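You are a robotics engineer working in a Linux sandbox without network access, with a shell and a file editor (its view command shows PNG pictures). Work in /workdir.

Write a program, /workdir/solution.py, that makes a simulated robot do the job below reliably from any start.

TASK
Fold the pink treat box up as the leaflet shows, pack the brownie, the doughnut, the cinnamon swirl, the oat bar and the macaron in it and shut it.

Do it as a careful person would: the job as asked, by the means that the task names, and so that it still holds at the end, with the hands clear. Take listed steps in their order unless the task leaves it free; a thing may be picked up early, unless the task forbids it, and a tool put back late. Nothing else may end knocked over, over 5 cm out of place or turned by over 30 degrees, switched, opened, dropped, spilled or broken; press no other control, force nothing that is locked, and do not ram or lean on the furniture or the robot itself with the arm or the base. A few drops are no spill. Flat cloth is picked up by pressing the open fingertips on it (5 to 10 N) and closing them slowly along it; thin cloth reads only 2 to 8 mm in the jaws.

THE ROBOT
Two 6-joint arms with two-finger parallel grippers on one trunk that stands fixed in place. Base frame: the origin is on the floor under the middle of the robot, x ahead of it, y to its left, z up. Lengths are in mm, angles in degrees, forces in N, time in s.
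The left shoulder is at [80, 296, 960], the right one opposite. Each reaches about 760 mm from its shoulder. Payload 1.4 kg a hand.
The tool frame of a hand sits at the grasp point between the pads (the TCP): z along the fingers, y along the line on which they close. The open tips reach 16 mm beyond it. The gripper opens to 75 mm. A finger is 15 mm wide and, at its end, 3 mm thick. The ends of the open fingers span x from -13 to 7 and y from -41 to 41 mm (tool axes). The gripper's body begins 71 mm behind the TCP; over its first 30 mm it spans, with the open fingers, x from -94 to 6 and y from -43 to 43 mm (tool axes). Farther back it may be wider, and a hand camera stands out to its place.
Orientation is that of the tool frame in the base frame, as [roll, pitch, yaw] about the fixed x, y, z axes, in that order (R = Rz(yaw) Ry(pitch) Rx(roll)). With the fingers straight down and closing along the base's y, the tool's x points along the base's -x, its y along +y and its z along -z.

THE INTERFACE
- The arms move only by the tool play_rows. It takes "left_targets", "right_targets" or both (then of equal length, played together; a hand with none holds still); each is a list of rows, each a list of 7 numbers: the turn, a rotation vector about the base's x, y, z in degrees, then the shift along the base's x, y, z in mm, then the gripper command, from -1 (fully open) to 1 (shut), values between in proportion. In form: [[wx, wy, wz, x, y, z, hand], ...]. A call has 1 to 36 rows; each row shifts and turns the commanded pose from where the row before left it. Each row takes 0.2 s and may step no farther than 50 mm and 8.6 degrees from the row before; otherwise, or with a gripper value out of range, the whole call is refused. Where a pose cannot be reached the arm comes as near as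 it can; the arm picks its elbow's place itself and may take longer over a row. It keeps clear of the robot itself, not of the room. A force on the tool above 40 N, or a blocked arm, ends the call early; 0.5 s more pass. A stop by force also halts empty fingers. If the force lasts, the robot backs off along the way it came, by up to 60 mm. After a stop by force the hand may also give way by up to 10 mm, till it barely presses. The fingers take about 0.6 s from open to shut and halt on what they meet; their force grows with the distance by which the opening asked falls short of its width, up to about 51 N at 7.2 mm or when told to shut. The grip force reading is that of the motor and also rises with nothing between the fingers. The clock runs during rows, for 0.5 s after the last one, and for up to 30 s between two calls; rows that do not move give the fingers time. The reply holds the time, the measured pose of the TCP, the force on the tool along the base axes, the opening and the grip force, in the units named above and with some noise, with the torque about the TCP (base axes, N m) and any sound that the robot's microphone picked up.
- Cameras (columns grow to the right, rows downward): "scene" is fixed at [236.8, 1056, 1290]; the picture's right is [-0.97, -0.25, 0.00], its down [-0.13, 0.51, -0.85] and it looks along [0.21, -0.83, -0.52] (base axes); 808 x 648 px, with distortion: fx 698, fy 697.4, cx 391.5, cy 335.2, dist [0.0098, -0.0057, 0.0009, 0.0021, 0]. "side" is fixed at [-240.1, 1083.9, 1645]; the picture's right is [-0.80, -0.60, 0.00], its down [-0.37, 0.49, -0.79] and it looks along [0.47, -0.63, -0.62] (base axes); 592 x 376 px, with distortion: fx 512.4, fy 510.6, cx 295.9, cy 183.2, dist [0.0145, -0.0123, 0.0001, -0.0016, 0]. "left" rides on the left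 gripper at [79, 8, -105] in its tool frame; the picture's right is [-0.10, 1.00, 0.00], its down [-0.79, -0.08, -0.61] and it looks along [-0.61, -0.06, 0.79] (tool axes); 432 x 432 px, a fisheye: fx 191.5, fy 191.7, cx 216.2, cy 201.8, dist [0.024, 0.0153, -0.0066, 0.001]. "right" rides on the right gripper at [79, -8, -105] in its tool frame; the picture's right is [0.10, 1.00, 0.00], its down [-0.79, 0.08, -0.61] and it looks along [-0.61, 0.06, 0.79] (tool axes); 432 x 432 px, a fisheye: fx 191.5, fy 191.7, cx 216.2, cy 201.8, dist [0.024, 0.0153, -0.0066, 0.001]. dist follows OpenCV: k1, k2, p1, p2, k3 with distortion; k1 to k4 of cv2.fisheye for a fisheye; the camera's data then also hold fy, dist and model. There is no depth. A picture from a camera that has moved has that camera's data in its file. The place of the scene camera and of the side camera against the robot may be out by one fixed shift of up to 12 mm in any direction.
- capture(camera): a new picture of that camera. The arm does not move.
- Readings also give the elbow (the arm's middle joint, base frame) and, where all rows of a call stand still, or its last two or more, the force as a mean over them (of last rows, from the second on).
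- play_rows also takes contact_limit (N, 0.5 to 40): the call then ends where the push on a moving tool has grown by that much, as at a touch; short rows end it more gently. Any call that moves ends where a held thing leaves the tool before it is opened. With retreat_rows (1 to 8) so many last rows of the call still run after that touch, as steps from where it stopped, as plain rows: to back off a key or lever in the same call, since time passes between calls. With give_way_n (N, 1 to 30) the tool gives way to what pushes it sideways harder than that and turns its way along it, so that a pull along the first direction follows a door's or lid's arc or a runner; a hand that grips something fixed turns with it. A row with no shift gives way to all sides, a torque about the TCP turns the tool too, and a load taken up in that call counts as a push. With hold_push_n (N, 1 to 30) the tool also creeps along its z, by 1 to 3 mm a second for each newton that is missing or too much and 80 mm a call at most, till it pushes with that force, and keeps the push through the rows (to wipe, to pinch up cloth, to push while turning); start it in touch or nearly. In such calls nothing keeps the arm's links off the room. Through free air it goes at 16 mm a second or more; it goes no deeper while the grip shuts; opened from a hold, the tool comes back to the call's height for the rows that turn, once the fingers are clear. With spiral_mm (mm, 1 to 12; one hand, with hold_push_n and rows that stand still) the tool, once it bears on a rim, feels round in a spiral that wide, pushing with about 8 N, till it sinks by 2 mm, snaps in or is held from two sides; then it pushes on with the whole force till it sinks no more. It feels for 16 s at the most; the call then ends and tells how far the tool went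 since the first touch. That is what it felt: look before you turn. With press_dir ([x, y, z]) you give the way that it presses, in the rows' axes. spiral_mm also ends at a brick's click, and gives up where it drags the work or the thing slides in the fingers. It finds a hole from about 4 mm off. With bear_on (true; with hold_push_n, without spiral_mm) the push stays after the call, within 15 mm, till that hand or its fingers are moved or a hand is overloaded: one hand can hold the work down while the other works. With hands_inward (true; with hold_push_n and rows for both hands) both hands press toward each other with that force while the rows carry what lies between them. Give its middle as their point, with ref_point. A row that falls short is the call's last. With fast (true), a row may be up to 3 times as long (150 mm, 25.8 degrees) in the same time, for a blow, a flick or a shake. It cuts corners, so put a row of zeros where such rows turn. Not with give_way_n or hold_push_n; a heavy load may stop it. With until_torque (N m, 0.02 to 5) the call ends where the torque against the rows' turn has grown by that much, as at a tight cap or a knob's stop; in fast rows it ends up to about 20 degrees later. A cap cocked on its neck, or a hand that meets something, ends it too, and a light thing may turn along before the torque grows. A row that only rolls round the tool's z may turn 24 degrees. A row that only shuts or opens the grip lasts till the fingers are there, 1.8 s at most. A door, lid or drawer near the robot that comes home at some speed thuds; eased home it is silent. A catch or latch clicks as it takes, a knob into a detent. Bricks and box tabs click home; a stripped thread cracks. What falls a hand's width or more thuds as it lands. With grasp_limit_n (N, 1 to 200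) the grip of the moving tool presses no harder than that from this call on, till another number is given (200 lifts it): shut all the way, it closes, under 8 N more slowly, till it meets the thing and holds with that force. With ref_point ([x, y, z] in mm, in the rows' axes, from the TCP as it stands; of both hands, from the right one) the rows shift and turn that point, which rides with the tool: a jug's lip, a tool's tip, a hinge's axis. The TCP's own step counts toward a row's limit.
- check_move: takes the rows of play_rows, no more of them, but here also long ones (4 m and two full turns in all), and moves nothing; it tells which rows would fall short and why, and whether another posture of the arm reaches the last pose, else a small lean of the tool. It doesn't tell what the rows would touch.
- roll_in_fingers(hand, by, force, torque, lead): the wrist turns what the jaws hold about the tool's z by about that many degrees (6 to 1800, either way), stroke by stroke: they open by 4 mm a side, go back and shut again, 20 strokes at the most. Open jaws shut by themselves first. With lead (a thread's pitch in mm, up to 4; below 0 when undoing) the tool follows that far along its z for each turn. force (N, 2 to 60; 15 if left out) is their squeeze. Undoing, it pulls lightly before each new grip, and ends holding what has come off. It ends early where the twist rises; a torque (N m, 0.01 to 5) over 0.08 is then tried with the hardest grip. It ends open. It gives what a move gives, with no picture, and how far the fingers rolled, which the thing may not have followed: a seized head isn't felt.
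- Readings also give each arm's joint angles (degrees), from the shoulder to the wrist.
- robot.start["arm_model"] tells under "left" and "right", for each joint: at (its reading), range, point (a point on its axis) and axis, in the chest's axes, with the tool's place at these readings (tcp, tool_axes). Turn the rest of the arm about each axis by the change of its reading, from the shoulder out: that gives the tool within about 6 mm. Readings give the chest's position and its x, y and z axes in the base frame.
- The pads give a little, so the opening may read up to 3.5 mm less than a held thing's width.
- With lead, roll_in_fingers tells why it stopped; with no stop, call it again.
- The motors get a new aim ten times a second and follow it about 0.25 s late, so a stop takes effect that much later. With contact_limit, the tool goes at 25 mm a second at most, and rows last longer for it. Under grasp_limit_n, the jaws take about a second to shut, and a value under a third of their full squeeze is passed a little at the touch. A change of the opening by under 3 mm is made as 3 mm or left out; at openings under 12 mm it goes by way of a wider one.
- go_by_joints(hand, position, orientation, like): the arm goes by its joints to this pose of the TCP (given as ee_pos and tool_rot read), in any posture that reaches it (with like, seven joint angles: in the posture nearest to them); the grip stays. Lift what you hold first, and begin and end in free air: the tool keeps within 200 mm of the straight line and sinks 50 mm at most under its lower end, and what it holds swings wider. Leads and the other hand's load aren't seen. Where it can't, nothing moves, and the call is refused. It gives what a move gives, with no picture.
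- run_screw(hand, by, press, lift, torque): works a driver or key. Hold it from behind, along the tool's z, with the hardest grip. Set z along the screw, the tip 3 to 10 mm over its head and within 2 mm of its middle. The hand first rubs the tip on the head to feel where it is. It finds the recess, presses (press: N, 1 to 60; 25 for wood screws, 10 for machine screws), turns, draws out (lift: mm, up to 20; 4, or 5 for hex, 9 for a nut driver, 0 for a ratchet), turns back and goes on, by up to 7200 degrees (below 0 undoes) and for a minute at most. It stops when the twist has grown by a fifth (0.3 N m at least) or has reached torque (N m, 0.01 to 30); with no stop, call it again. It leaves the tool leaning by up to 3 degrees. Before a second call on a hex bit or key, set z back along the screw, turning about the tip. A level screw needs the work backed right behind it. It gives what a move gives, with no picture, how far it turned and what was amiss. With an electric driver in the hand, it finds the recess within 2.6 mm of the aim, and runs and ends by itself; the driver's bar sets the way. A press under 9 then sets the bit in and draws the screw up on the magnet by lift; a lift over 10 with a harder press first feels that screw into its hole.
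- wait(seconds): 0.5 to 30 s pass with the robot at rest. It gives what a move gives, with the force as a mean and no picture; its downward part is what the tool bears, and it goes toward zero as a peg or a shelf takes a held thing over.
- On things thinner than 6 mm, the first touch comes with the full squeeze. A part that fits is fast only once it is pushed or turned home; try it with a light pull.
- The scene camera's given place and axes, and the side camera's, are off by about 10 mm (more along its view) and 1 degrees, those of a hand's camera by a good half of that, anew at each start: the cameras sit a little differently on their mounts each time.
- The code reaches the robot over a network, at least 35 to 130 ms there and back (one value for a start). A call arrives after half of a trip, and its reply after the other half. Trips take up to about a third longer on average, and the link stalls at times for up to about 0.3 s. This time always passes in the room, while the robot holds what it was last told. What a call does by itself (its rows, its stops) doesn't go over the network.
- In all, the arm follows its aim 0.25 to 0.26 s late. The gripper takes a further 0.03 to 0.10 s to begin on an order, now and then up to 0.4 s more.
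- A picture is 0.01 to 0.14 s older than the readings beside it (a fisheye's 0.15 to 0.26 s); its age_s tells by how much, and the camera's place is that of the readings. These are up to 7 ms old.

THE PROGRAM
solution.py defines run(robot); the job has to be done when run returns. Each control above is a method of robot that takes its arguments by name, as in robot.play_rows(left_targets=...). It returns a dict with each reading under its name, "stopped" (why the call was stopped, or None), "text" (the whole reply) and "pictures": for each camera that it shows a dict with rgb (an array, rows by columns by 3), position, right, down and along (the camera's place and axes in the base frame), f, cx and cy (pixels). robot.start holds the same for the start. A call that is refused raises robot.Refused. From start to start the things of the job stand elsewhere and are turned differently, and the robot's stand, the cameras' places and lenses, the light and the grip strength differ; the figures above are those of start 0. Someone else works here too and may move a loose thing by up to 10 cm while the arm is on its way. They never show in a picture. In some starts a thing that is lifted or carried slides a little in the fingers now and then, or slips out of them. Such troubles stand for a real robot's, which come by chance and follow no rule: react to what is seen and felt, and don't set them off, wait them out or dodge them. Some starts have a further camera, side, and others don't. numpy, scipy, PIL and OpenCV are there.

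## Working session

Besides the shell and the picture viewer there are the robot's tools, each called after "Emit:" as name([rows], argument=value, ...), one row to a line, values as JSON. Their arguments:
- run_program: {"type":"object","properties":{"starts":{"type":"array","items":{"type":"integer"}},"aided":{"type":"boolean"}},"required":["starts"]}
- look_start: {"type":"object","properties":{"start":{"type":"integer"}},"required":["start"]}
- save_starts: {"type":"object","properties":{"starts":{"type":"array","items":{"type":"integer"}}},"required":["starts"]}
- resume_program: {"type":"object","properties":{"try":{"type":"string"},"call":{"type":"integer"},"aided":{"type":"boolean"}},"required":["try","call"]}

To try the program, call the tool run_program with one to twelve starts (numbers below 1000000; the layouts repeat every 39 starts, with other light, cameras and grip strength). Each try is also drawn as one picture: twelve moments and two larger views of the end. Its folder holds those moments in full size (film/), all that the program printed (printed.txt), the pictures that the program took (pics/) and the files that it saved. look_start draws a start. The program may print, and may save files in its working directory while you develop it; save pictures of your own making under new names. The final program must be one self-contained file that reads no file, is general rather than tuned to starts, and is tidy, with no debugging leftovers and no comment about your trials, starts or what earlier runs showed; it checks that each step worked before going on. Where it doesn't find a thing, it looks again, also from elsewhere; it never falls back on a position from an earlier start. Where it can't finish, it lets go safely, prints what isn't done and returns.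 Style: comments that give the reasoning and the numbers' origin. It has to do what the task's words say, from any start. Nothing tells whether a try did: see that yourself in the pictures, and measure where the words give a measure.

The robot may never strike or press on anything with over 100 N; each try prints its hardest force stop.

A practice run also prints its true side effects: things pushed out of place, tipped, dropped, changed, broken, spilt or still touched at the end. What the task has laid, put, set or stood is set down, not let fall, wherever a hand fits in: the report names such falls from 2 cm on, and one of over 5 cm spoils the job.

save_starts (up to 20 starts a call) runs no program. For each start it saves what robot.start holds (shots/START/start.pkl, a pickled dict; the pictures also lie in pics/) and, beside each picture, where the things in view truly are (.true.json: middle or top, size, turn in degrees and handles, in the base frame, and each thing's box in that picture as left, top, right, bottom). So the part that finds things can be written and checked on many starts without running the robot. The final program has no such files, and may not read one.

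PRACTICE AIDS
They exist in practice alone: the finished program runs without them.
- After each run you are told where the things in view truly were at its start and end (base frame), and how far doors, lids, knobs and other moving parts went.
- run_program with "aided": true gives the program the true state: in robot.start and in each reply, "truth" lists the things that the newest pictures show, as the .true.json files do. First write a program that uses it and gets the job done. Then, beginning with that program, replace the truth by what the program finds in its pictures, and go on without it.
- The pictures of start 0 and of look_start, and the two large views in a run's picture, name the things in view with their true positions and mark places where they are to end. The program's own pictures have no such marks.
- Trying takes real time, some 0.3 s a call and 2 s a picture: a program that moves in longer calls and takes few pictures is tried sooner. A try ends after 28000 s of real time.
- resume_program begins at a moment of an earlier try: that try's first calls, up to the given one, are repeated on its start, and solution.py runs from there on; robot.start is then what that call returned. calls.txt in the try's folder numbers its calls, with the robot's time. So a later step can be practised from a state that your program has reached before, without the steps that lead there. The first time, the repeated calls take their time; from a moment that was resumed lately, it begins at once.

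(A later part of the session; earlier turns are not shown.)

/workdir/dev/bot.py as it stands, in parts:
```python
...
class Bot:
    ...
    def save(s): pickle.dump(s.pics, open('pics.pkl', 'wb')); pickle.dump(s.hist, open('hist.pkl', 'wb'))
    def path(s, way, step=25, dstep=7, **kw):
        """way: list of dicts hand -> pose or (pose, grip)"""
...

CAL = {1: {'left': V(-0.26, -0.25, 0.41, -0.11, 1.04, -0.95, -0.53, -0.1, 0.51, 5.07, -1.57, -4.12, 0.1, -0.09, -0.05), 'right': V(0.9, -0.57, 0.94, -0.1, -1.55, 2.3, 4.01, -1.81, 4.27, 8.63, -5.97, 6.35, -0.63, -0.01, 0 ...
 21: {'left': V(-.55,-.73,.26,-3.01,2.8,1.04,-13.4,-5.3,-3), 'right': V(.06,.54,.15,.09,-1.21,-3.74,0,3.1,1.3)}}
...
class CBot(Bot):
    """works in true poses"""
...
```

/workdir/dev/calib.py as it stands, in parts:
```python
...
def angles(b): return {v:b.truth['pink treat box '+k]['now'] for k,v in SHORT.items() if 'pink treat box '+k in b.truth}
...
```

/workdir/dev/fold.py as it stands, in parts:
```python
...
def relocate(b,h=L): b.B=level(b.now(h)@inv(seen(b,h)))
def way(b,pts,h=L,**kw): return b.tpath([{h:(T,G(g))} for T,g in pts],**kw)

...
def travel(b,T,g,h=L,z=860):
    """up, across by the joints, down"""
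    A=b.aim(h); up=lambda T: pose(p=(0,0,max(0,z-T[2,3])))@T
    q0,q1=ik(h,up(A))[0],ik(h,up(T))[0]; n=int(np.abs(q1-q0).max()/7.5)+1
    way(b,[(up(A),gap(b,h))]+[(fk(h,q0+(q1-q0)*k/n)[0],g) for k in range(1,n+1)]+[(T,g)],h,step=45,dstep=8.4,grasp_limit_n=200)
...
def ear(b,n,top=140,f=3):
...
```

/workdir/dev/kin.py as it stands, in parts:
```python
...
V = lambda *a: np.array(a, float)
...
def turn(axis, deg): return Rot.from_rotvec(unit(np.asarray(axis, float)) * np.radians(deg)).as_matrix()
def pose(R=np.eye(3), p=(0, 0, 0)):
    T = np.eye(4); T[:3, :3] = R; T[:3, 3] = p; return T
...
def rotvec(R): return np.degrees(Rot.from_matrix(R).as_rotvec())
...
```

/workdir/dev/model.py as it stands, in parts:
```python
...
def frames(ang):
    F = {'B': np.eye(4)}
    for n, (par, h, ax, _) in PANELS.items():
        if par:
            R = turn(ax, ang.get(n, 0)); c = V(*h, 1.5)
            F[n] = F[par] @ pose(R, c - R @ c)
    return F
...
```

```bash
cd /workdir; cat dev/model.py dev/calib.py dev/cam.py; cat tools/last.sh tools/mont.py
```

```text
from cam import *
from scipy.ndimage import map_coordinates, gaussian_filter1d
def mirror(poly): return [(-x, y) for x, y in poly[::-1]]
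def flip(poly): return [(x, -y) for x, y in poly[::-1]]
def sym(half): return half + mirror(half)
SIDE = [(96.5, -75.7), (150, -75.7), (150, 75.7), (96.5, 75.7)]
EAR = [(99.5, 75.7), (148.5, 75.7), (148.5, 117.5), (139, 136), (99.5, 136)]
WING = [(92, 138), (103.5, 141), (114.6, 150.5), (125.8, 166.5), (137, 189), (137, 256.5), (92, 272.3)]
# name: parent, hinge point, hinge axis, outline (ccw)
PANELS = {
 'B': (None, None, None, sym([(96.5, -79), (96.5, 79)])),
 'RS': ('B', (96.5, 0), -EY, SIDE), 'LS': ('B', (-96.5, 0), EY, mirror(SIDE)),
 'RBE': ('RS', (0, 75.7), EX, EAR), 'LBE': ('LS', (0, 75.7), EX, mirror(EAR)),
 'RFE': ('RS', (0, -75.7), -EX, flip(EAR)), 'LFE': ('LS', (0, -75.7), -EX, flip(mirror(EAR))),
 'FW': ('B', (0, -79), -EX, sym([(98, -132.3), (98, -79)])),
 'WT': ('FW', (0, -132.3), -EX, sym([(93, -139), (93, -132.3)])),
 'IW': ('WT', (0, -139), -EX, sym([(36, -190.5), (38, -193), (68, -193), (70, -190.5), (90.5, -190.5), (93, -139)])),
 'BW': ('B', (0, 79), EX, sym([(96.5, 79), (96.5, 132.2)])),
 'LID': ('BW', (0, 132.2), EX, sym([(92, 132.2), (92, 280)])),
 'RW': ('LID', (92, 0), -EY, WING), 'LW': ('LID', (-92, 0), EY, mirror(WING)),
 'FL': ('LID', (0, 280), EX, sym([(87, 280), (75, 324)])),
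}
SLOT = [(35, -74.5), (35, -70.3), (71, -70.3), (71, -74.5)]
def frames(ang):
    F = {'B': np.eye(4)}
    for n, (par, h, ax, _) in PANELS.items():
        if par:
            R = turn(ax, ang.get(n, 0)); c = V(*h, 1.5)
            F[n] = F[par] @ pose(R, c - R @ c)
    return F
def samples(step=4.):
    out = {}
    for n, (_, _, _, poly) in PANELS.items():
        P, N = [], []
        for pl in [poly] + ([SLOT, mirror(SLOT)] if n == 'B' else []):
            pl = np.array(pl, float)
            for a, b in zip(pl, np.roll(pl, -1, 0)):
                L = np.linalg.norm(b - a); k = int(round(L / step))
                for t in (np.arange(k) + .5) / max(k, 1):
                    P.append(a + t * (b - a)); N.append(V(b[1] - a[1], a[0] - b[0]) / L)
        out[n] = (np.c_[P, np.full(len(P), 1.5)], np.c_[N, np.zeros(len(P))])
    return out
SAMPLES = samples()
def inside(poly, x, y, grow=0):
    pl = np.array(poly, float); pl = pl[np.sort(cv2.convexHull(pl.astype(np.float32), returnPoints=False)[:, 0])]
    e = np.roll(pl, -1, 0) - pl; e /= np.linalg.norm(e, axis=1, keepdims=True)
    return ((x[:, None] - pl[:, 0]) * e[:, 1] - (y[:, None] - pl[:, 1]) * e[:, 0] < grow).all(1)
def hits(F, eye, P, own):
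    """distance from the eye, along the rays to P, of the first other panel"""
    best = np.full(len(P), np.inf); D = P - eye; D /= np.linalg.norm(D, axis=1, keepdims=True)
    for i, n in enumerate(PANELS):
        Ti = inv(F[n]); e = app(Ti, eye); d = D @ Ti[:3, :3].T
        t = ((3 if e[2] > 1.5 else 0) - e[2]) / np.where(np.abs(d[:, 2]) < 1e-9, 1e-9, d[:, 2])
        ok = (t > 0) & (own != i) & inside(PANELS[n][3], e[0] + t * d[:, 0], e[1] + t * d[:, 1])
        best = np.where(ok, np.minimum(best, t), best)
    return best
def visible_edges(ang, eye):
    """own panel index, point and outward normal in flat coordinates, and whether card lies behind"""
    F = frames(ang); own, P, N, W, Wn = [], [], [], [], []
    for i, n in enumerate(PANELS):
        p, nr = SAMPLES[n]; e = app(inv(F[n]), eye)
        p = p + V(0, 0, 1.5 if e[2] > 1.5 else -1.5)
        ok = np.abs(e[2] - 1.5) > .12 * np.linalg.norm(p - e, axis=1)
        p, nr = p[ok], nr[ok]
        own.append(np.full(len(p), i)); P.append(p); N.append(nr); W.append(app(F[n], p)); Wn.append(nr @ F[n][:3, :3].T)
    own, P, N, W, Wn = map(np.concatenate, (own, P, N, W, Wn))
    dist = np.linalg.norm(W - eye, axis=1)
    seen = hits(F, eye, W - 1.5 * Wn, own) > dist - 2
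    behind = hits(F, eye, W + 1.2 * Wn, own) - dist
    return own[seen], P[seen], N[seen], behind[seen]
def place(ang, own, P):
    F = frames(ang); M = np.array([F[n] for n in PANELS])[own]
    return np.einsum('nij,nj->ni', M[:, :3, :3], P) + M[:, :3, 3]
def pinkness(p):
    if 'pink' not in p:
        im = cv2.GaussianBlur(p['rgb'].astype(np.float32), (0, 0), .7) + 2
        u, v, l = np.log(im[..., 0] / im[..., 1]), np.log(im[..., 2] / im[..., 1]), im[..., 0]
        m = (u > .25) & (u < .65) & (np.abs(v) < .18) & (l > 90)
        u0, v0, l0 = (np.median(a[m]) for a in (u, v, l)) if m.sum() > 50 else (.42, 0, 160)
        sg = lambda x: 1 / (1 + np.exp(np.clip(-x, -30, 30)))
        p['pink'] = (sg((u - u0 + .2) / .04) * sg((u0 + .38 - u) / .06) * sg((v - v0 + .2) / .04) * sg((np.log(l / l0) + .85) / .1)).astype(np.float32)
        p['soft'] = im / l0
    return p['pink']
def sample(im, uv): return cv2.remap(im, uv[..., 0].astype(np.float32), uv[..., 1].astype(np.float32), cv2.INTER_LINEAR)
def usable(p):
    if 'ok' not in p:
        h, w = p['rgb'].shape[:2]; m = np.zeros((h, w), np.float32); m[4:-4, 4:-4] = 1
        if p['model'] == 'fisheye':
            y, x = np.mgrid[:h, :w]; m[np.hypot(x - p['cx'], y - p['cy']) > 217] = 0
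            g = p['r'][p['cam'] + '_finger_gap'] / 2; CT = inv(cam_pose(p)) @ p['meas'][p['cam']]
            k = np.zeros((h, w), np.uint8)
            for s in (-1, 1):
                pts = [(7, s * g, 16), (7, s * (g + 4), 16), (7, s * g, -60), (7, s * (g + 24), -50), (7, s * (g + 24), -70),(-90,s*g,-70)]
                cv2.fillConvexPoly(k, cv2.convexHull(project(p, app(CT, pts)).astype(np.int32)), 1)
            k[290:, 120:340] = 1
            m[cv2.dilate(k, np.ones((19, 19))) > 0] = 0
        p['ok'] = m
    return p['ok']
def match(p, CB, ang, reach):
    own, P, N, behind = visible_edges(ang, inv(CB)[:3, 3])
    k = np.isinf(behind); own, P, N = own[k], P[k], N[k]
    f = lambda Q: project(p, app(CB, place(ang, own, Q)))
    uv = f(P); t = f(P + np.cross(EZ, N) * .5) - uv; n = np.c_[t[:, 1], -t[:, 0]]
    n *= (np.sign(((f(P + N * .5) - uv) * n).sum(1)) / (np.linalg.norm(n, axis=1) + 1e-9))[:, None]
    k = (sample(usable(p), uv[None])[0] > .99) & (app(CB, place(ang, own, P))[:, 2] > 5)
    own, P, uv, n = own[k], P[k], uv[k], n[k]
    if len(P) == 0: return own, P, uv, n, np.zeros(0)
    s = np.arange(-reach - 3, reach + 3.01, .5); line = uv[:, None] + s[None, :, None] * n[:, None]
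    pk = sample(pinkness(p), line); col = sample(p['soft'], line)
    col = np.concatenate([col * .5, 1.5 * (col[..., :1] - col[..., 1:2])], -1)
    g = np.linalg.norm(col[:, 7:-5] - col[:, 5:-7], axis=2); s = s[6:-6]
    drop = np.clip(np.minimum(pk[:, :-12], pk[:, 2:-10]) - np.minimum(pk[:, 9:-3], pk[:, 11:-1]), 0, 1)
    j = (np.sqrt(g) * drop * np.exp(-.5 * (s / reach) ** 2)).argmax(1); r = np.arange(len(j)); good = drop[r, j]
    for _ in range(3):
        j = np.clip(j, 1, len(s) - 2); j = j + np.stack([g[r, j - 1], g[r, j], g[r, j + 1]]).argmax(0) - 1
    j = np.clip(j, 1, len(s) - 2); a, b, c = g[r, j - 1], g[r, j], g[r, j + 1]
    off = s[j] + .5 * np.clip(.5 * (a - c) / np.minimum(a - 2 * b + c, -1e-6), -1, 1)
    return own, P, uv + off[:, None] * n, n, (good > .3) * 1.
def twist(x): return pose(Rot.from_rotvec(np.radians(x[:3])).as_matrix(), x[3:6])
def fit_camera(p, CB, ang, reaches=(25, 18, 12, 8, 5, 3, 3)):
    x = np.zeros(6); sig = V(4, 4, 4, 15, 15, 15)
    for reach in reaches:
        own, P, tg, n, w0 = match(p, twist(x) @ CB, ang, reach); W = app(CB, place(ang, own, P))
        res = lambda x: ((project(p, app(twist(x), W)) - tg) * n).sum(1)
        for it in range(5):
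            r = res(x); J = np.stack([(res(x + 1e-2 * e) - r) / 1e-2 for e in np.eye(6)], 1)
            sc = max(.5, reach / (2 + it)); w = w0 / (1 + (r / sc) ** 2) ** 2 / sc ** 2
            x = x - np.linalg.solve(J.T @ (J * w[:, None]) + np.diag(sig ** -2.), J.T @ (w * r) + x / sig ** 2)
    r = res(x)
    return twist(x) @ CB, (own, P, tg, n, w0, r)
def draw(p, CB, ang, z=2, m=None):
    im = cv2.resize(p['rgb'], None, fx=z, fy=z, interpolation=cv2.INTER_CUBIC)
    own, P, N, behind = visible_edges(ang, inv(CB)[:3, 3]); W = app(CB, place(ang, own, P))
    for (u, v), b, w in zip(project(p, W), behind, W):
        if w[2] > 0 and abs(u) < 3000 and abs(v) < 3000: cv2.circle(im, (int(((u + .5) * z - .5) * 16), int(((v + .5) * z - .5) * 16)), 14, (0, 0, 255) if np.isinf(b) else (0, 255, 255), -1, cv2.LINE_AA, 4)
    return im
from model import *
from bot import *
from scipy.optimize import least_squares
def solve_cal(h, pics):
    D=[]
    for p in pics:
        B=true_box(p); CB,m=fit_camera(p,inv(cam_pose(p))@B,{})
        D.append((ik(h,p['meas'][h])[0],B@inv(CB),inv(p['meas'][h])@cam_pose(p)))
    def res(x):
        o=[]
        for q,C,M in D:
            Cp=pose(p=x[6:9])@fk(h,q+x[:6])[0]@pose(p=x[9:12])@M@twist(np.r_[x[12:15],0,0,0])
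            o+=[*(rotvec(C[:3,:3]@Cp[:3,:3].T)/.3),*(C[:3,3]-Cp[:3,3])]
        return np.r_[o,x/V(1,1,1,3,3,3,8,8,8,5,5,5,.5,.5,.5)]
    r=least_squares(res,np.zeros(15),loss='soft_l1')
    return r.x, r.fun[:-15].reshape(-1,6), np.sqrt(np.diag(np.linalg.inv(r.jac.T@r.jac)))
def mount(b,p):
    h=p['cam']; x=b.off[h]
    return pose(p=x[9:12])@inv(p['meas'][h])@cam_pose(p)@twist(np.r_[x[12:15],0,0,0])
def angles(b): return {v:b.truth['pink treat box '+k]['now'] for k,v in SHORT.items() if 'pink treat box '+k in b.truth}
def seen(b,h='left'):
    """tool pose in the blank's frame, from the hand camera"""
    p=b.cap(h); M=mount(b,p)
    CB,m=fit_camera(p,inv(b.now(h)@M)@b.box(),angles(b),(8,5,3,3))
    return inv(M@CB)
def level(T,z=740): return pose(turn(EZ,np.degrees(np.arctan2(T[1,0],T[0,0]))),V(T[0,3],T[1,3],z))
def calibrate(robot):
    b=Bot(robot); C=pose(p=b.box()[:3,3])
    for yaw,lean,tw,p in [(0,0,0,(-20,30,150)),(80,0,0,(0,-40,110)),(80,30,0,(40,40,80)),(0,30,90,(0,120,80)),(0,30,-90,(0,-50,80)),(-80,25,180,(-20,60,90)),(-90,25,0,(60,80,80)),(-90,0,0,(0,20,50))]:
        b.go('left',C@at(ori(yaw,lean,tw),p),step=40); b.take(robot.wait(seconds=.5)); b.cap('left')
    b.go('left',at(ori(0),(330,420,950)),step=40); home=b.cmd['right']
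    for yaw,lean,tw,p in [(50,0,0,(-40,-230,130)),(110,0,0,(0,-220,110)),(60,25,60,(0,-120,110)),(100,25,0,(30,-190,90)),(10,25,130,(-70,-130,90)),(60,35,60,(-40,-40,40))]:
        b.go('right',C@at(ori(yaw,lean,tw),p),step=40); b.take(robot.wait(seconds=.5)); b.cap('right')
    b.go('right',home,step=40); cal={}
    for h in MOUNT:
        cal[h],e,s=solve_cal(h,[p for p in b.pics if p['cam']==h]); log(h,cal[h].round(2).tolist(),np.abs(e).max(0))
    b.__class__=CBot; b.off=cal
    return b
from kin import *
import cv2
def cam_pose(p):
    R = np.c_[p['right'], p['down'], p['along']]
    u, _, vt = np.linalg.svd(R)
    return pose(u @ vt, p['position'])
def project(p, P):
    """camera-frame points -> pixels"""
    P = np.asarray(P, float); x, y, z = P[..., 0], P[..., 1], P[..., 2]; k = p['dist']
    if p['model'] == 'fisheye':
        r = np.hypot(x, y) + 1e-9; t = np.arctan2(r, z); t2 = t * t
        s = t * (1 + t2 * (k[0] + t2 * (k[1] + t2 * (k[2] + t2 * k[3])))) / r
        a, b = x * s, y * s
    else:
        z = np.maximum(z, 1); x, y = x / z, y / z; r2 = np.minimum(x * x + y * y, 2)
        s = 1 + r2 * (k[0] + r2 * (k[1] + r2 * k[4]))
        a = x * s + 2 * k[2] * x * y + k[3] * (r2 + 2 * x * x); b = y * s + k[2] * (r2 + 2 * y * y) + 2 * k[3] * x * y
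    return np.stack([p['cx'] + p['f'] * a, p['cy'] + p['fy'] * b], -1)
def rays(p, uv):
    uv = np.asarray(uv, float).reshape(-1, 1, 2); K = np.array([[p['f'], 0, p['cx']], [0, p['fy'], p['cy']], [0, 0, 1]])
    n = (cv2.fisheye.undistortPoints if p['model'] == 'fisheye' else cv2.undistortPoints)(uv, K, np.asarray(p['dist'], float))[:, 0]
    d = np.c_[n, np.ones(len(n))]; return d / np.linalg.norm(d, axis=1, keepdims=True)
def rectify(p, CB, x0, x1, y0, y1, z, s=1.):
    """CB: frame -> camera. picture: x to the right, y up"""
    X, Y = np.meshgrid(np.arange(x0, x1, 1 / s), np.arange(y1, y0, -1 / s))
    uv = project(p, app(CB, np.stack([X, Y, X * 0 + z], -1))).astype(np.float32)
    return cv2.remap(p['rgb'], uv[..., 0], uv[..., 1], cv2.INTER_CUBIC)
def true_box(p):
    b = p['truth']['pink treat box']; return pose(turn(EZ, b['yaw']), V(b['centre'][0], b['centre'][1], 740))
def save(f, im): cv2.imwrite(f, np.ascontiguousarray(im[..., ::-1]) if im.ndim == 3 else im)
#!/bin/bash
# print log of last run, montage its pictures
cd /workdir; d=$(ls -d runs/* | tail -1); cat $d/log.txt; tail -5 $d/printed.txt; python3 tools/mont.py out/a.png ${1:-4} ${2:-480} $(ls $d/pics/*${3}*.png | grep -v 000_)
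import sys
from PIL import Image, ImageDraw
# usage: mont.py out cols cellw file[:l,t,r,b] ...
out,cols,w=sys.argv[1],int(sys.argv[2]),int(sys.argv[3])
ims=[]
for f in sys.argv[4:]:
    p=f.split(':'); im=Image.open(p[0]).convert('RGB')
    if len(p)>1: im=im.crop(tuple(map(int,p[1].split(','))))
    im=im.resize((w,int(im.height*w/im.width)),Image.LANCZOS)
    ImageDraw.Draw(im).text((3,3),p[0].split('/')[-1],fill=(255,255,0))
    ims.append(im)
rows=[ims[i:i+cols] for i in range(0,len(ims),cols)]
H=sum(max(i.height for i in r) for r in rows)
M=Image.new('RGB',(cols*w,H)); y=0
for r in rows:
    for k,i in enumerate(r): M.paste(i,(k*w,y))
    y+=max(i.height for i in r)
M.save(out)
```

```bash
cd /workdir; python3 - <<'E'
s=open('dev/bot.py').read()
s=s.replace("CAL = {1:","CAL = {3: {'left': V(-0.08,-0.44,0.43,-2.14,-1.3,1.99,-5.95,3.64,0.47,0.32,1.69,-0.89,0.22,-0.08,-0.04), 'right': V(-0.74,0.37,0.27,-0.33,-0.84,1.29,-8.47,6.68,-0.67,6.39,-3.74,-7.4,-0.18,0.31,0.44)},\n 1:")
open('dev/bot.py','w').write(s)
E
cat runs/024_start3/log.txt | tail -50; ls runs/024_start3 runs/024_start3/film; ls out | head -50; tail -3 runs/024_start3/calls.txt | cut -c1-300
```

```text
68 press: pin[-13.5   1.    0.6] out[52.7 -3.3] F[ 5.5 21.9] M0.22 g65.3/0.1 box 378,254,741,37,t0 
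70 bite: pin[-10.4  -0.4   0.6] out[50.7 -1.9] F[ 4.  21.7] M0.63 g60.2/14.9 box 379,255,741,37,t0 RS=1
72 phi 2: pin[-11.2   0.5   0.3] out[49.9  2.5] F[ 5.8 21.5] M0.70 g60.2/13.5 box 379,255,741,37,t0 RS=6
73 phi 12: pin[-11.8   0.4   0.2] out[47.4 12.7] F[ 3.3 24.6] M0.81 g59.5/10.3 box 379,255,741,37,t0 RS=18
75 phi 22: pin[-5.4 -0.6  1.3] out[39.1 20. ] F[ 0.1 21.1] M0.40 g47.3/0.0 box 377,254,741,37,t0 RS=9
76 phi 33: pin[-4.8 -0.1  1.6] out[35.1 28.1] F[-1.7 21. ] M0.38 g46.9/0.1 box 377,254,741,37,t0 RS=9
78 phi 45: pin[-4.6 -0.1  2.5] out[29.1 37.2] F[-0.7 14.5] M0.25 g47.3/0.0 box 377,254,741,37,t0 RS=9
80 let go: pin[-8.  -1.1 11.5] out[40.  60.1] F[ 0.8 -0.8] M0.00 g67.3/0.1 box 377,254,742,37,t0 RS=9
85 push: pin[-10.2   0.6   6.1] out[55.2  1.5] F[4.  0.8] M-0.11 g64.6/1.1 box 377,254,742,37,t0 RS=9
87 press: pin[-13.8   2.4   0.4] out[51.3 -3.4] F[ 2.9 21.5] M-0.23 g64.3/0.1 box 377,253,741,37,t0 RS=9
88 bite: pin[-10.5   1.8   0.2] out[48.9 -2.2] F[ 3.8 22.1] M0.60 g58.5/15.8 box 378,254,741,37,t0 RS=10
90 phi 2: pin[-10.5   1.8   0.5] out[48.5  2.5] F[ 4.6 21.4] M0.57 g58.1/14.5 box 378,254,741,37,t0 RS=15
91 phi 12: pin[-10.6   1.5   0.4] out[46.5 12.9] F[ 2.  23.1] M0.65 g57.5/10.1 box 378,254,741,37,t0 RS=27
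93 phi 22: pin[-7.   0.4  1.4] out[42.6 22.2] F[ 1.  20.6] M0.56 g52.7/6.3 box 377,254,741,37,t0 RS=36
94 phi 33: pin[-3.8 -0.2  2.2] out[37.8 29.9] F[ 0.9 16.8] M0.43 g49.0/15.4 box 376,253,741,37,t0 RS=45
96 phi 45: pin[-3.8 -0.3  2.9] out[30.8 38. ] F[-1.3 15.3] M0.36 g48.3/16.9 box 376,253,741,37,t0 RS=56
98 let go: pin[-7.2  1.  12.1] out[41.6 61.8] F[ 1.5 -1.5] M-0.04 g68.7/0.2 box 376,253,742,37,t0 RS=24
106 nip: pin[11.1  0.8 11.4] out[42.4 11.9] F[ 2.7 13.7] M0.46 g30.3/21.0 box 375,252,741,37,t0 RS=35
108 rise 34: pin[14.8  2.1 15. ] out[41.6 14.9] F[ 3.4 10.6] M0.43 g25.8/21.0 box 375,252,741,37,t0 RS=38
110 rise 49: pin[15.7  2.  24.2] out[33. 24.] F[ 1.4 10.1] M0.34 g16.3/20.5 box 375,252,741,37,t0 RS=51
110 rise 65: pin[11.5  0.5 30.1] out[24.4 30.2] F[1.7 4.2] M0.29 g11.9/17.8 box 375,252,741,37,t0 RS=62
112 rise 90: pin[-2.3 -0.2 34.4] out[ 1.4 34.4] F[-0.6  1.3] M0.14 g2.7/20.0 box 375,252,742,37,t0 RS=88
114 over: pin[-23.1   0.3  23.2] out[-20.8  25.7] F[-1.8  5.6] M0.13 g2.4/22.2 box 379,254,741,37,t0 RFE=-1 RBE=-1 RS=136
126 free: pin[-17.7  -0.2  36.9] out[23.7 33.5] F[-3.   0.4] M-0.01 g40.5/0.2 box 378,252,742,37,t0 RFE=-1 RBE=-1 RS=81
margins [ 12.  -36.7]
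130 push: pin[-8.9 -1.3  5.1] out[57.6  1.2] F[4.3 2.7] M-0.15 g65.6/1.5 box 378,252,742,37,t0 RS=81
132 press: pin[-9.6 -2.3  2.4] out[56.7 -0.2] F[10.4 28.8] M0.56 g65.3/0.1 box 379,252,741,37,t0 RS=81
133 bite: pin[-2.7 -3.9  1.6] out[57.1 -0.5] F[ 0.4 28.2] M0.03 g58.8/10.3 box 377,250,741,37,t0 RS=80
135 phi 2: pin[-4.  -2.1  2.2] out[55.1  3.6] F[ 3.1 26.9] M0.78 g58.1/16.3 box 377,250,741,37,t0 LS=4 RS=80
137 phi 12: pin[-4.8 -2.4  2.2] out[52.8 14. ] F[ 3.1 26.2] M0.95 g57.8/13.0 box 377,250,741,37,t0 LS=16 RS=80
139 phi 22: pin[-1.6 -2.3  2.5] out[47.8 23. ] F[ 0.6 20.1] M0.53 g52.4/7.3 box 378,251,741,37,t0 LS=26 RS=80
140 phi 33: pin[ 1.2 -2.1  3. ] out[41.7 29.4] F[ 2.2 13.7] M0.22 g47.3/0.2 box 378,251,742,37,t0 LS=6 RS=80
142 phi 45: pin[ 0.9 -2.4  3.4] out[32.8 35. ] F[-0.2  8.5] M0.03 g43.9/0.1 box 378,251,741,37,t0 LS=6 RS=80
144 let go: pin[-1.5 -0.  11.8] out[43.5 57.5] F[-0.4 -1.5] M-0.01 g63.2/0.1 box 379,252,742,37,t0 LS=6 RS=80
150 push: pin[-10.5  -2.2   5.4] out[57.   0.9] F[3.7 3.9] M-0.22 g66.6/1.6 box 379,252,742,37,t0 LS=6 RS=80
151 press: pin[-10.6  -2.4   2.5] out[57.  -0.3] F[ 1.6 28.9] M-0.93 g66.6/0.7 box 379,252,741,37,t0 LS=6 RS=80
152 bite: pin[-4.6 -2.6  2.2] out[56.2  0.1] F[ 0.5 23.6] M0.07 g59.8/10.5 box 377,250,741,37,t0 LS=6 RS=80
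154 phi 2: pin[-5.  -2.1  2.3] out[55.4  4.2] F[ 5.5 25.3] M0.76 g59.5/16.1 box 377,250,741,37,t0 LS=11 RS=80
156 phi 12: pin[-5.6 -2.8  1.9] out[53.  13.7] F[ 2.9 26.5] M0.91 g58.8/12.3 box 377,250,741,37,t0 LS=22 RS=80
158 phi 22: pin[-5.6 -2.8  2.5] out[48.1 23.7] F[ 1.1 24.7] M0.75 g56.8/10.1 box 377,250,741,37,t0 LS=34 RS=80
159 phi 33: pin[-2.2 -2.3  4. ] out[39.1 30.8] F[ 2.  11.7] M0.36 g48.3/14.9 box 380,254,741,37,t0 LS=35 RS=80
161 phi 45: pin[-2.1 -2.8  4.4] out[32.2 38.8] F[1.5 9.9] M0.26 g47.6/12.4 box 380,254,741,37,t0 LS=47 RS=80
162 let go: pin[-6.4  1.7 11.8] out[41.8 60.1] F[1.6 0.7] M0.00 g67.3/0.1 box 380,254,742,37,t0 LS=19 RS=80
171 nip: pin[10.5 -0.9  8.9] out[45.8  9.4] F[ 3.8 15.5] M0.49 g34.3/21.7 box 382,256,741,38,t0 LS=23 RS=80
172 rise 29: pin[16.8 -0.2 13.2] out[44.7 13. ] F[2.5 9.7] M0.39 g26.9/20.1 box 382,256,741,38,t0 LS=27 RS=80
174 rise 44: pin[19.  -0.8 21.1] out[39.7 21. ] F[0.6 4.2] M0.26 g19.7/16.7 box 383,256,741,38,t0 LS=37 RS=80
175 rise 65: pin[12.5  0.2 33.9] out[23.4 33.8] F[0.7 2.3] M0.23 g9.9/19.4 box 385,259,741,38,t0 LS=57 RS=80
177 rise 90: pin[-2.5 -1.2 40.4] out[ 3.6 40.4] F[1.6 3.9] M0.17 g5.1/20.3 box 387,262,741,38,t0 LS=76 RS=80
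179 over: pin[-27.   -3.2  29.8] out[-24.7  32.3] F[1.4 3.2] M0.21 g2.4/21.8 box 376,256,741,39,t0 LFE=-1 LBE=-1 RBE=-1 LS=136 RS=80
190 free: pin[-15.3  -1.1  40.1] out[26.  36.7] F[-0.5 -0.5] M-0.00 g40.5/0.1 box 375,255,742,39,t0 LFE=-1 LBE=-1 LS=80 RS=80
runs/024_start3:
calls.txt
film
film.png
hist.pkl
log.txt
pics
pics.pkl
printed.txt
solution.py

runs/024_start3/film:
00_0s.png
01_21s.png
02_34s.png
03_54s.png
04_67s.png
05_83s.png
06_94s.png
07_114s.png
08_130s.png
09_156s.png
10_174s.png
11_191s.png
a.png
b.png
l.png
m0.png
m1.png
m2.png
m3.png
t0.png
t1.png
111 187.6 s wait
112 190.4 s play_rows
113 190.5 s capture
```

View /workdir/start0/pics/000_scene.png

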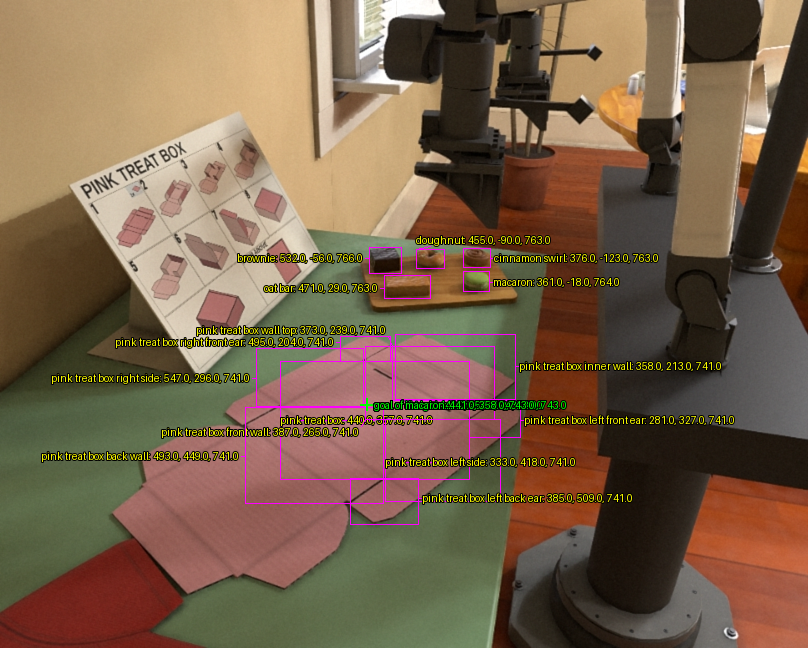

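```bash
cd /workdir; cat > solution.py <<'E'
import sys; sys.path.insert(0,'/workdir/dev')
import fold
from fold import *
def run(robot):
    b=CBot(robot,CAL[3]); fold.TZ=16; b.cap('scene'); b.B=b.box()
    for n in ('LFE','RFE','RBE','LBE'):
        ear(b,n); b.cap('scene')
    b.save()
E
```

```text
(no output)
```

Emit:
resume_program(try="024_start3", call=113, aided=true)

```text
start 3: the program ran to its end; ended at 257 s after 33 calls; force stops 0; side effects: none; picture: runs/025_start3/film.png
truly, at the start (base frame, mm): pink treat box middle [379.0, 255.0, 741.0], turned 37.0 degrees; brownie middle [556.0, -131.0, 766.0], turned 115.0 degrees; pink treat box inside top [377.0, 256.0, 743.0], turned 37.0 degrees; doughnut middle [477.0, -161.0, 763.0], turned 111.0 degrees; cinnamon swirl middle [397.0, -192.0, 763.0], turned 151.0 degrees; oat bar middle [498.0, -43.0, 763.0], turned -162.0 degrees; macaron middle [386.0, -86.0, 764.0], turned 111.0 degrees; pink treat box left front ear middle [345.0, 96.0, 741.0], turned to -0.0 degrees (shut 90.0, open 0.0); pink treat box left side middle [281.0, 180.0, 741.0], turned to 0.0 degrees (shut 90.0, open 0.0); pink treat box front wall middle [443.0, 171.0, 741.0], turned to -0.0 degrees (shut 90.0, open 0.0); pink treat box wall top middle [461.0, 147.0, 741.0], turned to -0.0 degrees (shut 90.0, open 0.0); serving board middle [459.0, -109.0, 746.0], turned 111.0 degrees; pink treat box inner wall middle [479.0, 124.0, 741.0], turned to -0.0 degrees (shut 90.0, open 0.0); pink treat box left back ear middle [217.0, 263.0, 741.0], turned to 0.0 degrees (shut 90.0, open 0.0); pink treat box back wall middle [314.0, 339.0, 741.0], turned to -0.0 degrees (shut 90.0, open 0.0); pink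 treat box right front ear middle [540.0, 246.0, 741.0], turned to -0.0 degrees (shut 90.0, open 0.0)
truly, at the end (base frame, mm): pink treat box middle [372.0, 256.0, 742.0], turned 50.0 degrees; brownie middle [556.0, -131.0, 766.0], turned 115.0 degrees; pink treat box inside top [370.0, 257.0, 743.0], turned 50.0 degrees; doughnut middle [477.0, -161.0, 763.0], turned 111.0 degrees; cinnamon swirl middle [397.0, -192.0, 763.0], turned 151.0 degrees; oat bar middle [498.0, -43.0, 763.0], turned -162.0 degrees; macaron middle [386.0, -86.0, 764.0], turned 111.0 degrees; pink treat box left back ear middle [226.0, 247.0, 767.0], turned to -1.3 degrees (shut 90.0, open 0.0); pink treat box left side middle [306.0, 179.0, 768.0], turned to 79.6 degrees (shut 90.0, open 0.0); pink treat box back wall middle [291.0, 325.0, 742.0], turned to -0.0 degrees (shut 90.0, open 0.0); pink treat box left lid wing middle [139.0, 306.0, 742.0], turned to 0.0 degrees (shut 90.0, open 0.0); pink treat box right back ear middle [355.0, 369.0, 773.0], turned to 69.7 degrees (shut 90.0, open 0.0); pink treat box lid middle [214.0, 390.0, 741.0], turned to -0.0 degrees (shut 90.0, open 0.0); pink treat box left front ear middle [389.0, 143.0, 773.0], turned to 68.7 degrees (shut 90.0, open 0.0); pink treat box right side middle [438.0, 334.0, 768.0], turned to 77.7 degrees (shut 90.0, open 0.0); pink treat box front wall middle [452.0, 188.0, 742.0], turned to 0.2 degrees (shut 90.0, open 0.0)
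truly, parts that move: pink treat box left front ear turns from 90 (shut) to 0 (open) degrees: -0 at the start, -1.7 to 134.9 on the way, 68.7 at the end; pink treat box left side turns from 90 (shut) to 0 (open) degrees: 0 at the start, 0 to 135.7 on the way, 79.6 at the end; pink treat box front wall turns from 90 (shut) to 0 (open) degrees: -0 at the start, -0 to 0.4 on the way, 0.2 at the end; pink treat box wall top turns from 90 (shut) to 0 (open) degrees: -0 at the start, -0 to -0 on the way, -0 at the end; pink treat box inner wall turns from 90 (shut) to 0 (open) degrees: -0 at the start, -0 to -0 on the way, -0 at the end; pink treat box left back ear turns from 90 (shut) to 0 (open) degrees: 0 at the start, -1.7 to 0.3 on the way, -1.3 at the end; pink treat box back wall turns from 90 (shut) to 0 (open) degrees: -0 at the start, -0 to -0 on the way, -0 at the end; pink treat box right front ear turns from 90 (shut) to 0 (open) degrees: -0 at the start, -2.9 to -0 on the way, -1.1 at the end
```

```bash
cd /workdir; tools/last.sh 2 800 scene
```

```text
LFE [  5.6 -59.4]
196.5 grip: l p[362.9 109.6 786.9] e[ 2.3  1.2 -0.1] r[-0.1 -0.4  0.4] F[ 0.3 -0.3  0.4] g2.4 | box 375,256,742,39,t0 RFE=-1 LBE=-1 LS=80 RS=80 
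198.8 ear 30: l p[372.2 120.6 788.7] e[2.9 0.3 0.9] r[ 0.6 -0.5 -0.2] F[ 2.9 -2.3  2.7] g2.4 | box 368,256,742,43,t0 LFE=27 RFE=-1 LBE=-1 LS=79 RS=80 
201.0 ear 80: l p[370.9 146.  790.3] e[3.5 0.1 0.9] r[ 0.4 -0.2 -0.2] F[2.6 0.1 3.7] g2.4 | box 364,257,742,45,t0 LFE=74 RFE=-1 LBE=-1 LS=79 RS=80 
204.6 ear 140: l p[345.  162.8 787.1] e[ 3.5 -0.2  0.6] r[-0.3  0.2  0.3] F[2.5 0.7 0.1] g2.4 | box 363,257,742,45,t0 LFE=135 RFE=-1 LBE=-1 LS=80 RS=80 
208.2 free: l p[365.1 140.1 824.2] e[ 1.4 -1.3 -1. ] r[0.2 0.1 0. ] F[-0.3  0.6 -1.8] g29.6 | box 362,255,742,46,t0 LFE=69 RFE=-1 LBE=-1 LS=80 RS=80 
RFE [-57.2 -12.6]
UNREACH left [  -4.    51.3   65.2   70.    -5.2 -124.7] -6.679858260890782
UNREACH left [  -1.8   53.9   61.    72.8   -6.6 -131.6] -13.594478116537573
UNREACH left [  -1.8   54.5   62.    71.2   -6.6 -131.6] -13.594478116537573
  ! left hand out of reach, approached as far as the arm can : row 19 (row 19: joint 6 at its end (1 is at the shoulder); short by 4.0 mm and 2.0 degrees)
STOP 
UNREACH left [  -0.2   51.7   75.5   59.9   -7.2 -136.2] -18.232933702322356
UNREACH left [  -0.2   51.7   75.5   59.9   -7.2 -136.2] -18.232933702322356
UNREACH left [  -0.2   51.7   75.5   59.9   -7.2 -136.2] -18.232933702322356
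  ! left hand out of reach, approached as far as the arm can : row 1 (row 1: joint 6 at its end (1 is at the shoulder); short by 14.0 mm and 6.0 degrees)
STOP 
213.7 grip: l p[505.  207.9 829.8] e[0. 0. 0.] r[0. 0. 0.] F[ 1.   0.3 -0.6] g29.6 | box 362,255,742,46,t0 LFE=69 RFE=-1 LS=80 RS=80 
UNREACH left [  -0.2   51.9   75.6   60.    -6.7 -136.3] -18.34310090575181
UNREACH left [  -0.1   52.    75.4   60.    -6.7 -131.8] -13.84559115678067
UNREACH left [  -0.1   52.1   75.2   60.1   -6.7 -127.4] -9.35206000250291
UNREACH left [  -0.    52.2   75.    60.2   -6.6 -122.9] -4.862806975453623
UNREACH left [   0.    52.4   74.8   60.3   -6.6 -118.4] -0.3781021405174556
  ! left hand out of reach, approached as far as the arm can : row 1 (row 1: joint 6 at its end (1 is at the shoulder); short by 14.0 mm and 6.0 degrees)
STOP 
215.5 ear 30: l p[505.6 210.5 828.5] e[0. 0. 0.] r[0. 0. 0.] F[-3.   0.   1.3] g0.0 | box 362,255,742,46,t0 LFE=69 RFE=-1 LS=80 RS=80 
UNREACH left [  -0.2   51.9   75.6   60.    -6.7 -136.3] -18.34310090575181
UNREACH left [  -0.    52.2   75.1   60.1   -6.6 -124.6] -6.623336562628239
  ! left hand out of reach, approached as far as the arm can : row 1 (row 1: joint 6 at its end (1 is at the shoulder); short by 13.0 mm and 6.0 degrees)
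STOP 
216.4 ear 80: l p[505.5 213.4 826.7] e[0. 0. 0.] r[0. 0. 0.] F[2.8 0.  0.1] g0.0 | box 362,255,742,46,t0 LFE=69 RFE=-1 LS=80 RS=80 
UNREACH left [  -0.2   51.9   75.6   60.    -6.7 -136.3] -18.34310090575181
  ! left hand out of reach, approached as far as the arm can : row 1 (row 1: joint 6 at its end (1 is at the shoulder); short by 12.0 mm and 6.0 degrees)
STOP 
217.2 ear 140: l p[506.  215.6 826.5] e[0. 0. 0.] r[0. 0. 0.] F[-0.4  0.5  0.6] g0.0 | box 362,255,742,46,t0 LFE=69 RFE=-1 LS=80 RS=80 
223.2 free: l p[474.1 251.7 821.8] e[ 1.3  0.8 -4.4] r[-0.2  0.7  0.5] F[-0.5 -0.1 -1.5] g29.9 | box 362,255,742,46,t0 LFE=69 RFE=-1 RBE=-1 LS=80 RS=78 
RBE [ 37.6 -60.4]
231.6 grip: l p[351.7 408.2 786.6] e[-0.7  0.1 -1.5] r[0.3 0.1 0.3] F[ 1.3  0.4 -0.7] g2.4 | box 362,255,742,46,t0 RFE=-1 LBE=-1 RBE=-1 LS=80 RS=78 
233.8 ear 30: l p[344.  391.3 790.3] e[-0.7 -0.2 -0.3] r[ 0.1  0.7 -0.4] F[-2.4 -1.1  0.4] g2.4 | box 363,254,742,46,t0 RFE=-1 LBE=-1 RBE=29 LS=80 RS=78 
236.1 ear 80: l p[351.4 362.3 793.4] e[ 0.1 -0.4  0.2] r[-0.5  0.6 -0.2] F[-2.  -0.8  0.3] g2.4 | box 367,256,742,47,t0 RFE=-1 LBE=-1 RBE=78 LS=80 RS=78 
239.7 ear 140: l p[384.  347.2 788.5] e[ 1.  -1.7  0.1] r[-1. -0. -1.] F[2.2 1.3 5. ] g2.4 | box 370,255,741,49,t0 RFE=-1 LBE=-1 RBE=135 LS=80 RS=78 
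243.1 free: l p[355.7 366.5 827.7] e[ 0.1 -0.2 -1.4] r[-0.2  0.3  0.7] F[-0.4 -0.9 -1.5] g29.6 | box 372,256,742,50,t0 RFE=-1 LBE=-1 RBE=70 LS=80 RS=78 
LBE [-36.5 -35.3]
UNREACH left [ -13.3  -16.2  146.9   49.     5.9 -123.9] -5.874922106897657
UNREACH left [ -15.3  -19.5  150.3   48.3    6.7 -131. ] -12.984789217345508
UNREACH left [ -17.3  -22.8  153.6   47.5    7.4 -138.1] -20.08784349526414
UNREACH left [ -19.4  -26.1  157.    46.7    8.2 -145.2] -27.18207051665817
UNREACH left [ -21.4  -29.4  160.3   45.9    8.9 -152.3] -34.264810903162385
UNREACH left [ -23.4  -32.6  163.6   45.     9.7 -159.3] -41.33252500294739
UNREACH left [ -23.4  -30.6  165.3   41.5    9.7 -159.3] -41.33252500294739
  ! left hand out of reach, approached as far as the arm can : row 16 (row 16: joint 6 at its end (1 is at the shoulder); short by 8.0 mm and 5.0 degrees)
STOP 
UNREACH left [ -25.1  -12.7  166.8   23.2   10.  -165.8] -47.81821796500003
UNREACH left [ -25.1  -12.7  166.8   23.2   10.  -165.8] -47.81821796500003
UNREACH left [ -25.1  -12.7  166.8   23.2   10.  -165.8] -47.81821796500003
  ! left hand out of reach, approached as far as the arm can : row 1 (row 1: joint 6 at its end (1 is at the shoulder); short by 12.0 mm and 6.0 degrees)
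STOP 
248.0 grip: l p[249.4 243.7 856.4] e[0. 0. 0.] r[0. 0. 0.] F[ 0.9 -0.9 -0.3] g29.6 | box 372,256,742,50,t0 LFE=69 LBE=-1 RBE=70 LS=80 RS=78 
UNREACH left [ -25.1  -12.6  166.9   23.5    9.9 -165.7] -47.70736434528996
UNREACH left [ -22.7  -12.6  166.5   23.4    9.8 -158.8] -40.76744664320691
UNREACH left [ -20.4  -12.4  166.1   23.3    9.7 -152. ] -33.97745388834571
UNREACH left [ -18.3  -12.1  165.5   23.1    9.6 -145.4] -27.371663535853116
UNREACH left [ -16.4  -11.5  164.7   23.     9.5 -139. ] -20.974294067577148
UNREACH left [ -14.7  -10.8  163.9   22.8    9.4 -132.8] -14.799838374408324
UNREACH left [ -13.2   -9.9  163.    22.6    9.3 -126.9] -8.854209465642256
UNREACH left [ -12.    -9.   162.    22.5    9.2 -121.1] -3.1363242964520595
  ! left hand out of reach, approached as far as the arm can : row 1 (row 1: joint 6 at its end (1 is at the shoulder); short by 14.0 mm and 7.0 degrees)
STOP 
248.9 ear 30: l p[249.6 245.2 855.7] e[0. 0. 0.] r[0. 0. 0.] F[-0.9 -0.6 -0.5] g17.7 | box 372,256,742,50,t0 LFE=69 LBE=-1 RBE=70 LS=80 RS=78 
UNREACH left [ -25.1  -12.6  166.9   23.5    9.9 -165.7] -47.70736434528996
UNREACH left [ -19.1  -12.2  165.7   23.2    9.6 -148. ] -30.006935354705348
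UNREACH left [ -14.4  -10.6  163.7   22.8    9.4 -131.6] -13.623099084125641
  ! left hand out of reach, approached as far as the arm can : row 1 (row 1: joint 6 at its end (1 is at the shoulder); short by 14.0 mm and 7.0 degrees)
STOP 
249.7 ear 80: l p[249.7 246.5 854.6] e[0. 0. 0.] r[0. 0. 0.] F[-1.3 -1.3 -1. ] g0.0 | box 372,256,742,50,t0 LFE=69 LBE=-1 RBE=70 LS=80 RS=78 
UNREACH left [ -25.1  -12.6  166.9   23.5    9.9 -165.7] -47.70736434528996
UNREACH left [ -15.5  -11.1  164.3   22.9    9.5 -135.8] -17.769898600491246
  ! left hand out of reach, approached as far as the arm can : row 1 (row 1: joint 6 at its end (1 is at the shoulder); short by 14.0 mm and 7.0 degrees)
STOP 
250.6 ear 140: l p[250.1 247.5 854.2] e[0. 0. 0.] r[0. 0. 0.] F[0.  0.1 0.5] g0.0 | box 372,256,742,50,t0 LFE=69 LBE=-1 RBE=70 LS=80 RS=78 
256.4 free: l p[257.8 249.2 823.3] e[ 0.4  1.3 -2.4] r[-0.2 -0.1 -0.1] F[ 1.5 -0.1 -1.2] g29.9 | box 372,256,742,50,t0 LFE=69 LBE=-1 RBE=70 LS=80 RS=78 
```

```bash
cd /workdir
cat >> dev/fold.py <<'E'
def drag(b,n,x,y,yaw):
    """carry the blank by a standing side"""
    sx=1 if n=='RS' else -1; A=angles(b); B1=pose(turn(EZ,yaw),V(x,y,740))
    def Tl(s,up=0): return frames(A)[n]@at(np.c_[V(0,s,0),np.cross(V(-sx,0,0),V(0,s,0)),V(-sx,0,0)],(sx*(150-25+up),0,1.5),V(-3,0,TZ))
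    m=[min(ik(L,B@Tl(s))[1] for B in (b.B,B1)) for s in (1,-1)]; s=(1,-1)[int(np.argmax(m))]; log('drag',np.array(m))
    travel(b,b.B@Tl(s,40),40,z=830); relocate(b)
    way(b,[(b.B@Tl(s),40)]+[(b.B@Tl(s),0)]*2,grasp_limit_n=25)
    D=inv(b.B)@B1; a=rotvec(D[:3,:3])[2]
    way(b,[(b.B@pose(turn(EZ,a*k),D[:3,3]*k)@Tl(s),0) for k in np.linspace(0,1,10)]+[(B1@Tl(s),40)]*2+[(B1@Tl(s,40),40)],grasp_limit_n=25); b.rep('dragged','l'); relocate(b)
E
cat > solution.py <<'E'
import sys; sys.path.insert(0,'/workdir/dev')
import fold
from fold import *
def run(robot):
    b=CBot(robot,CAL[3]); fold.TZ=16; b.cap('scene'); b.B=b.box()
    drag(b,'LS',400,260,0)
    for n in ('LFE','RFE','RBE','LBE'):
        ear(b,n,155,4); relocate(b)
    b.cap('scene')
    drag(b,'LS',385,255,37); b.cap('scene')
    b.save()
E
```

```text
(no output)
```

Emit:
resume_program(try="024_start3", call=113, aided=true)

```text
start 3: the program ran to its end; ended at 301 s after 45 calls; force stops 0; side effects: none; picture: runs/026_start3/film.png
truly, at the start (base frame, mm): pink treat box middle [379.0, 255.0, 741.0], turned 37.0 degrees; brownie middle [556.0, -131.0, 766.0], turned 115.0 degrees; pink treat box inside top [377.0, 256.0, 743.0], turned 37.0 degrees; doughnut middle [477.0, -161.0, 763.0], turned 111.0 degrees; cinnamon swirl middle [397.0, -192.0, 763.0], turned 151.0 degrees; oat bar middle [498.0, -43.0, 763.0], turned -162.0 degrees; macaron middle [386.0, -86.0, 764.0], turned 111.0 degrees; pink treat box left front ear middle [345.0, 96.0, 741.0], turned to -0.0 degrees (shut 90.0, open 0.0); pink treat box left side middle [281.0, 180.0, 741.0], turned to 0.0 degrees (shut 90.0, open 0.0); pink treat box front wall middle [443.0, 171.0, 741.0], turned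 to -0.0 degrees (shut 90.0, open 0.0); pink treat box wall top middle [461.0, 147.0, 741.0], turned to -0.0 degrees (shut 90.0, open 0.0); serving board middle [459.0, -109.0, 746.0], turned 111.0 degrees; pink treat box inner wall middle [479.0, 124.0, 741.0], turned to -0.0 degrees (shut 90.0, open 0.0); pink treat box left back ear middle [217.0, 263.0, 741.0], turned to 0.0 degrees (shut 90.0, open 0.0); pink treat box back wall middle [314.0, 339.0, 741.0], turned to -0.0 degrees (shut 90.0, open 0.0); pink treat box right front ear middle [540.0, 246.0, 741.0], turned to -0.0 degrees (shut 90.0, open 0.0)
truly, at the end (base frame, mm): pink treat box middle [390.0, 260.0, 742.0], turned 35.0 degrees; brownie middle [556.0, -131.0, 766.0], turned 115.0 degrees; pink treat box inside top [389.0, 261.0, 743.0], turned 35.0 degrees; doughnut middle [477.0, -161.0, 763.0], turned 111.0 degrees; cinnamon swirl middle [397.0, -192.0, 763.0], turned 151.0 degrees; oat bar middle [498.0, -43.0, 763.0], turned -162.0 degrees; macaron middle [386.0, -86.0, 764.0], turned 111.0 degrees; pink treat box left side middle [302.0, 198.0, 766.0], turned to 65.8 degrees (shut 90.0, open 0.0); pink treat box left front ear middle [371.0, 145.0, 777.0], turned to 74.1 degrees (shut 90.0, open 0.0); pink treat box left back ear middle [241.0, 284.0, 765.0], turned to -1.4 degrees (shut 90.0, open 0.0); pink treat box front wall middle [451.0, 174.0, 742.0], turned to 0.0 degrees (shut 90.0, open 0.0); pink treat box back wall middle [329.0, 347.0, 742.0], turned to -0.0 degrees (shut 90.0, open 0.0); pink treat box wall top middle [468.0, 149.0, 742.0], turned to 0.0 degrees (shut 90.0, open 0.0); pink treat box inner wall middle [485.0, 125.0, 742.0], turned to -0.0 degrees (shut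 90.0, open 0.0); pink treat box left lid wing middle [177.0, 367.0, 742.0], turned to 0.0 degrees (shut 90.0, open 0.0); pink treat box right back ear middle [403.0, 369.0, 773.0], turned to 78.3 degrees (shut 90.0, open 0.0)
truly, parts that move: pink treat box left front ear turns from 90 (shut) to 0 (open) degrees: -0 at the start, -1.3 to 146.9 on the way, 74.1 at the end; pink treat box left side turns from 90 (shut) to 0 (open) degrees: 0 at the start, 0 to 80.5 on the way, 65.8 at the end; pink treat box front wall turns from 90 (shut) to 0 (open) degrees: -0 at the start, -0 to 0.3 on the way, 0 at the end; pink treat box wall top turns from 90 (shut) to 0 (open) degrees: -0 at the start, -0 to -0 on the way, 0 at the end; pink treat box inner wall turns from 90 (shut) to 0 (open) degrees: -0 at the start, -0 to -0 on the way, -0 at the end; pink treat box left back ear turns from 90 (shut) to 0 (open) degrees: 0 at the start, -1.5 to 0 on the way, -1.4 at the end; pink treat box back wall turns from 90 (shut) to 0 (open) degrees: -0 at the start, -0.3 to 0.1 on the way, -0 at the end; pink treat box right front ear turns from 90 (shut) to 0 (open) degrees: -0 at the start, -1.8 to 135 on the way, 65.9 at the end
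```

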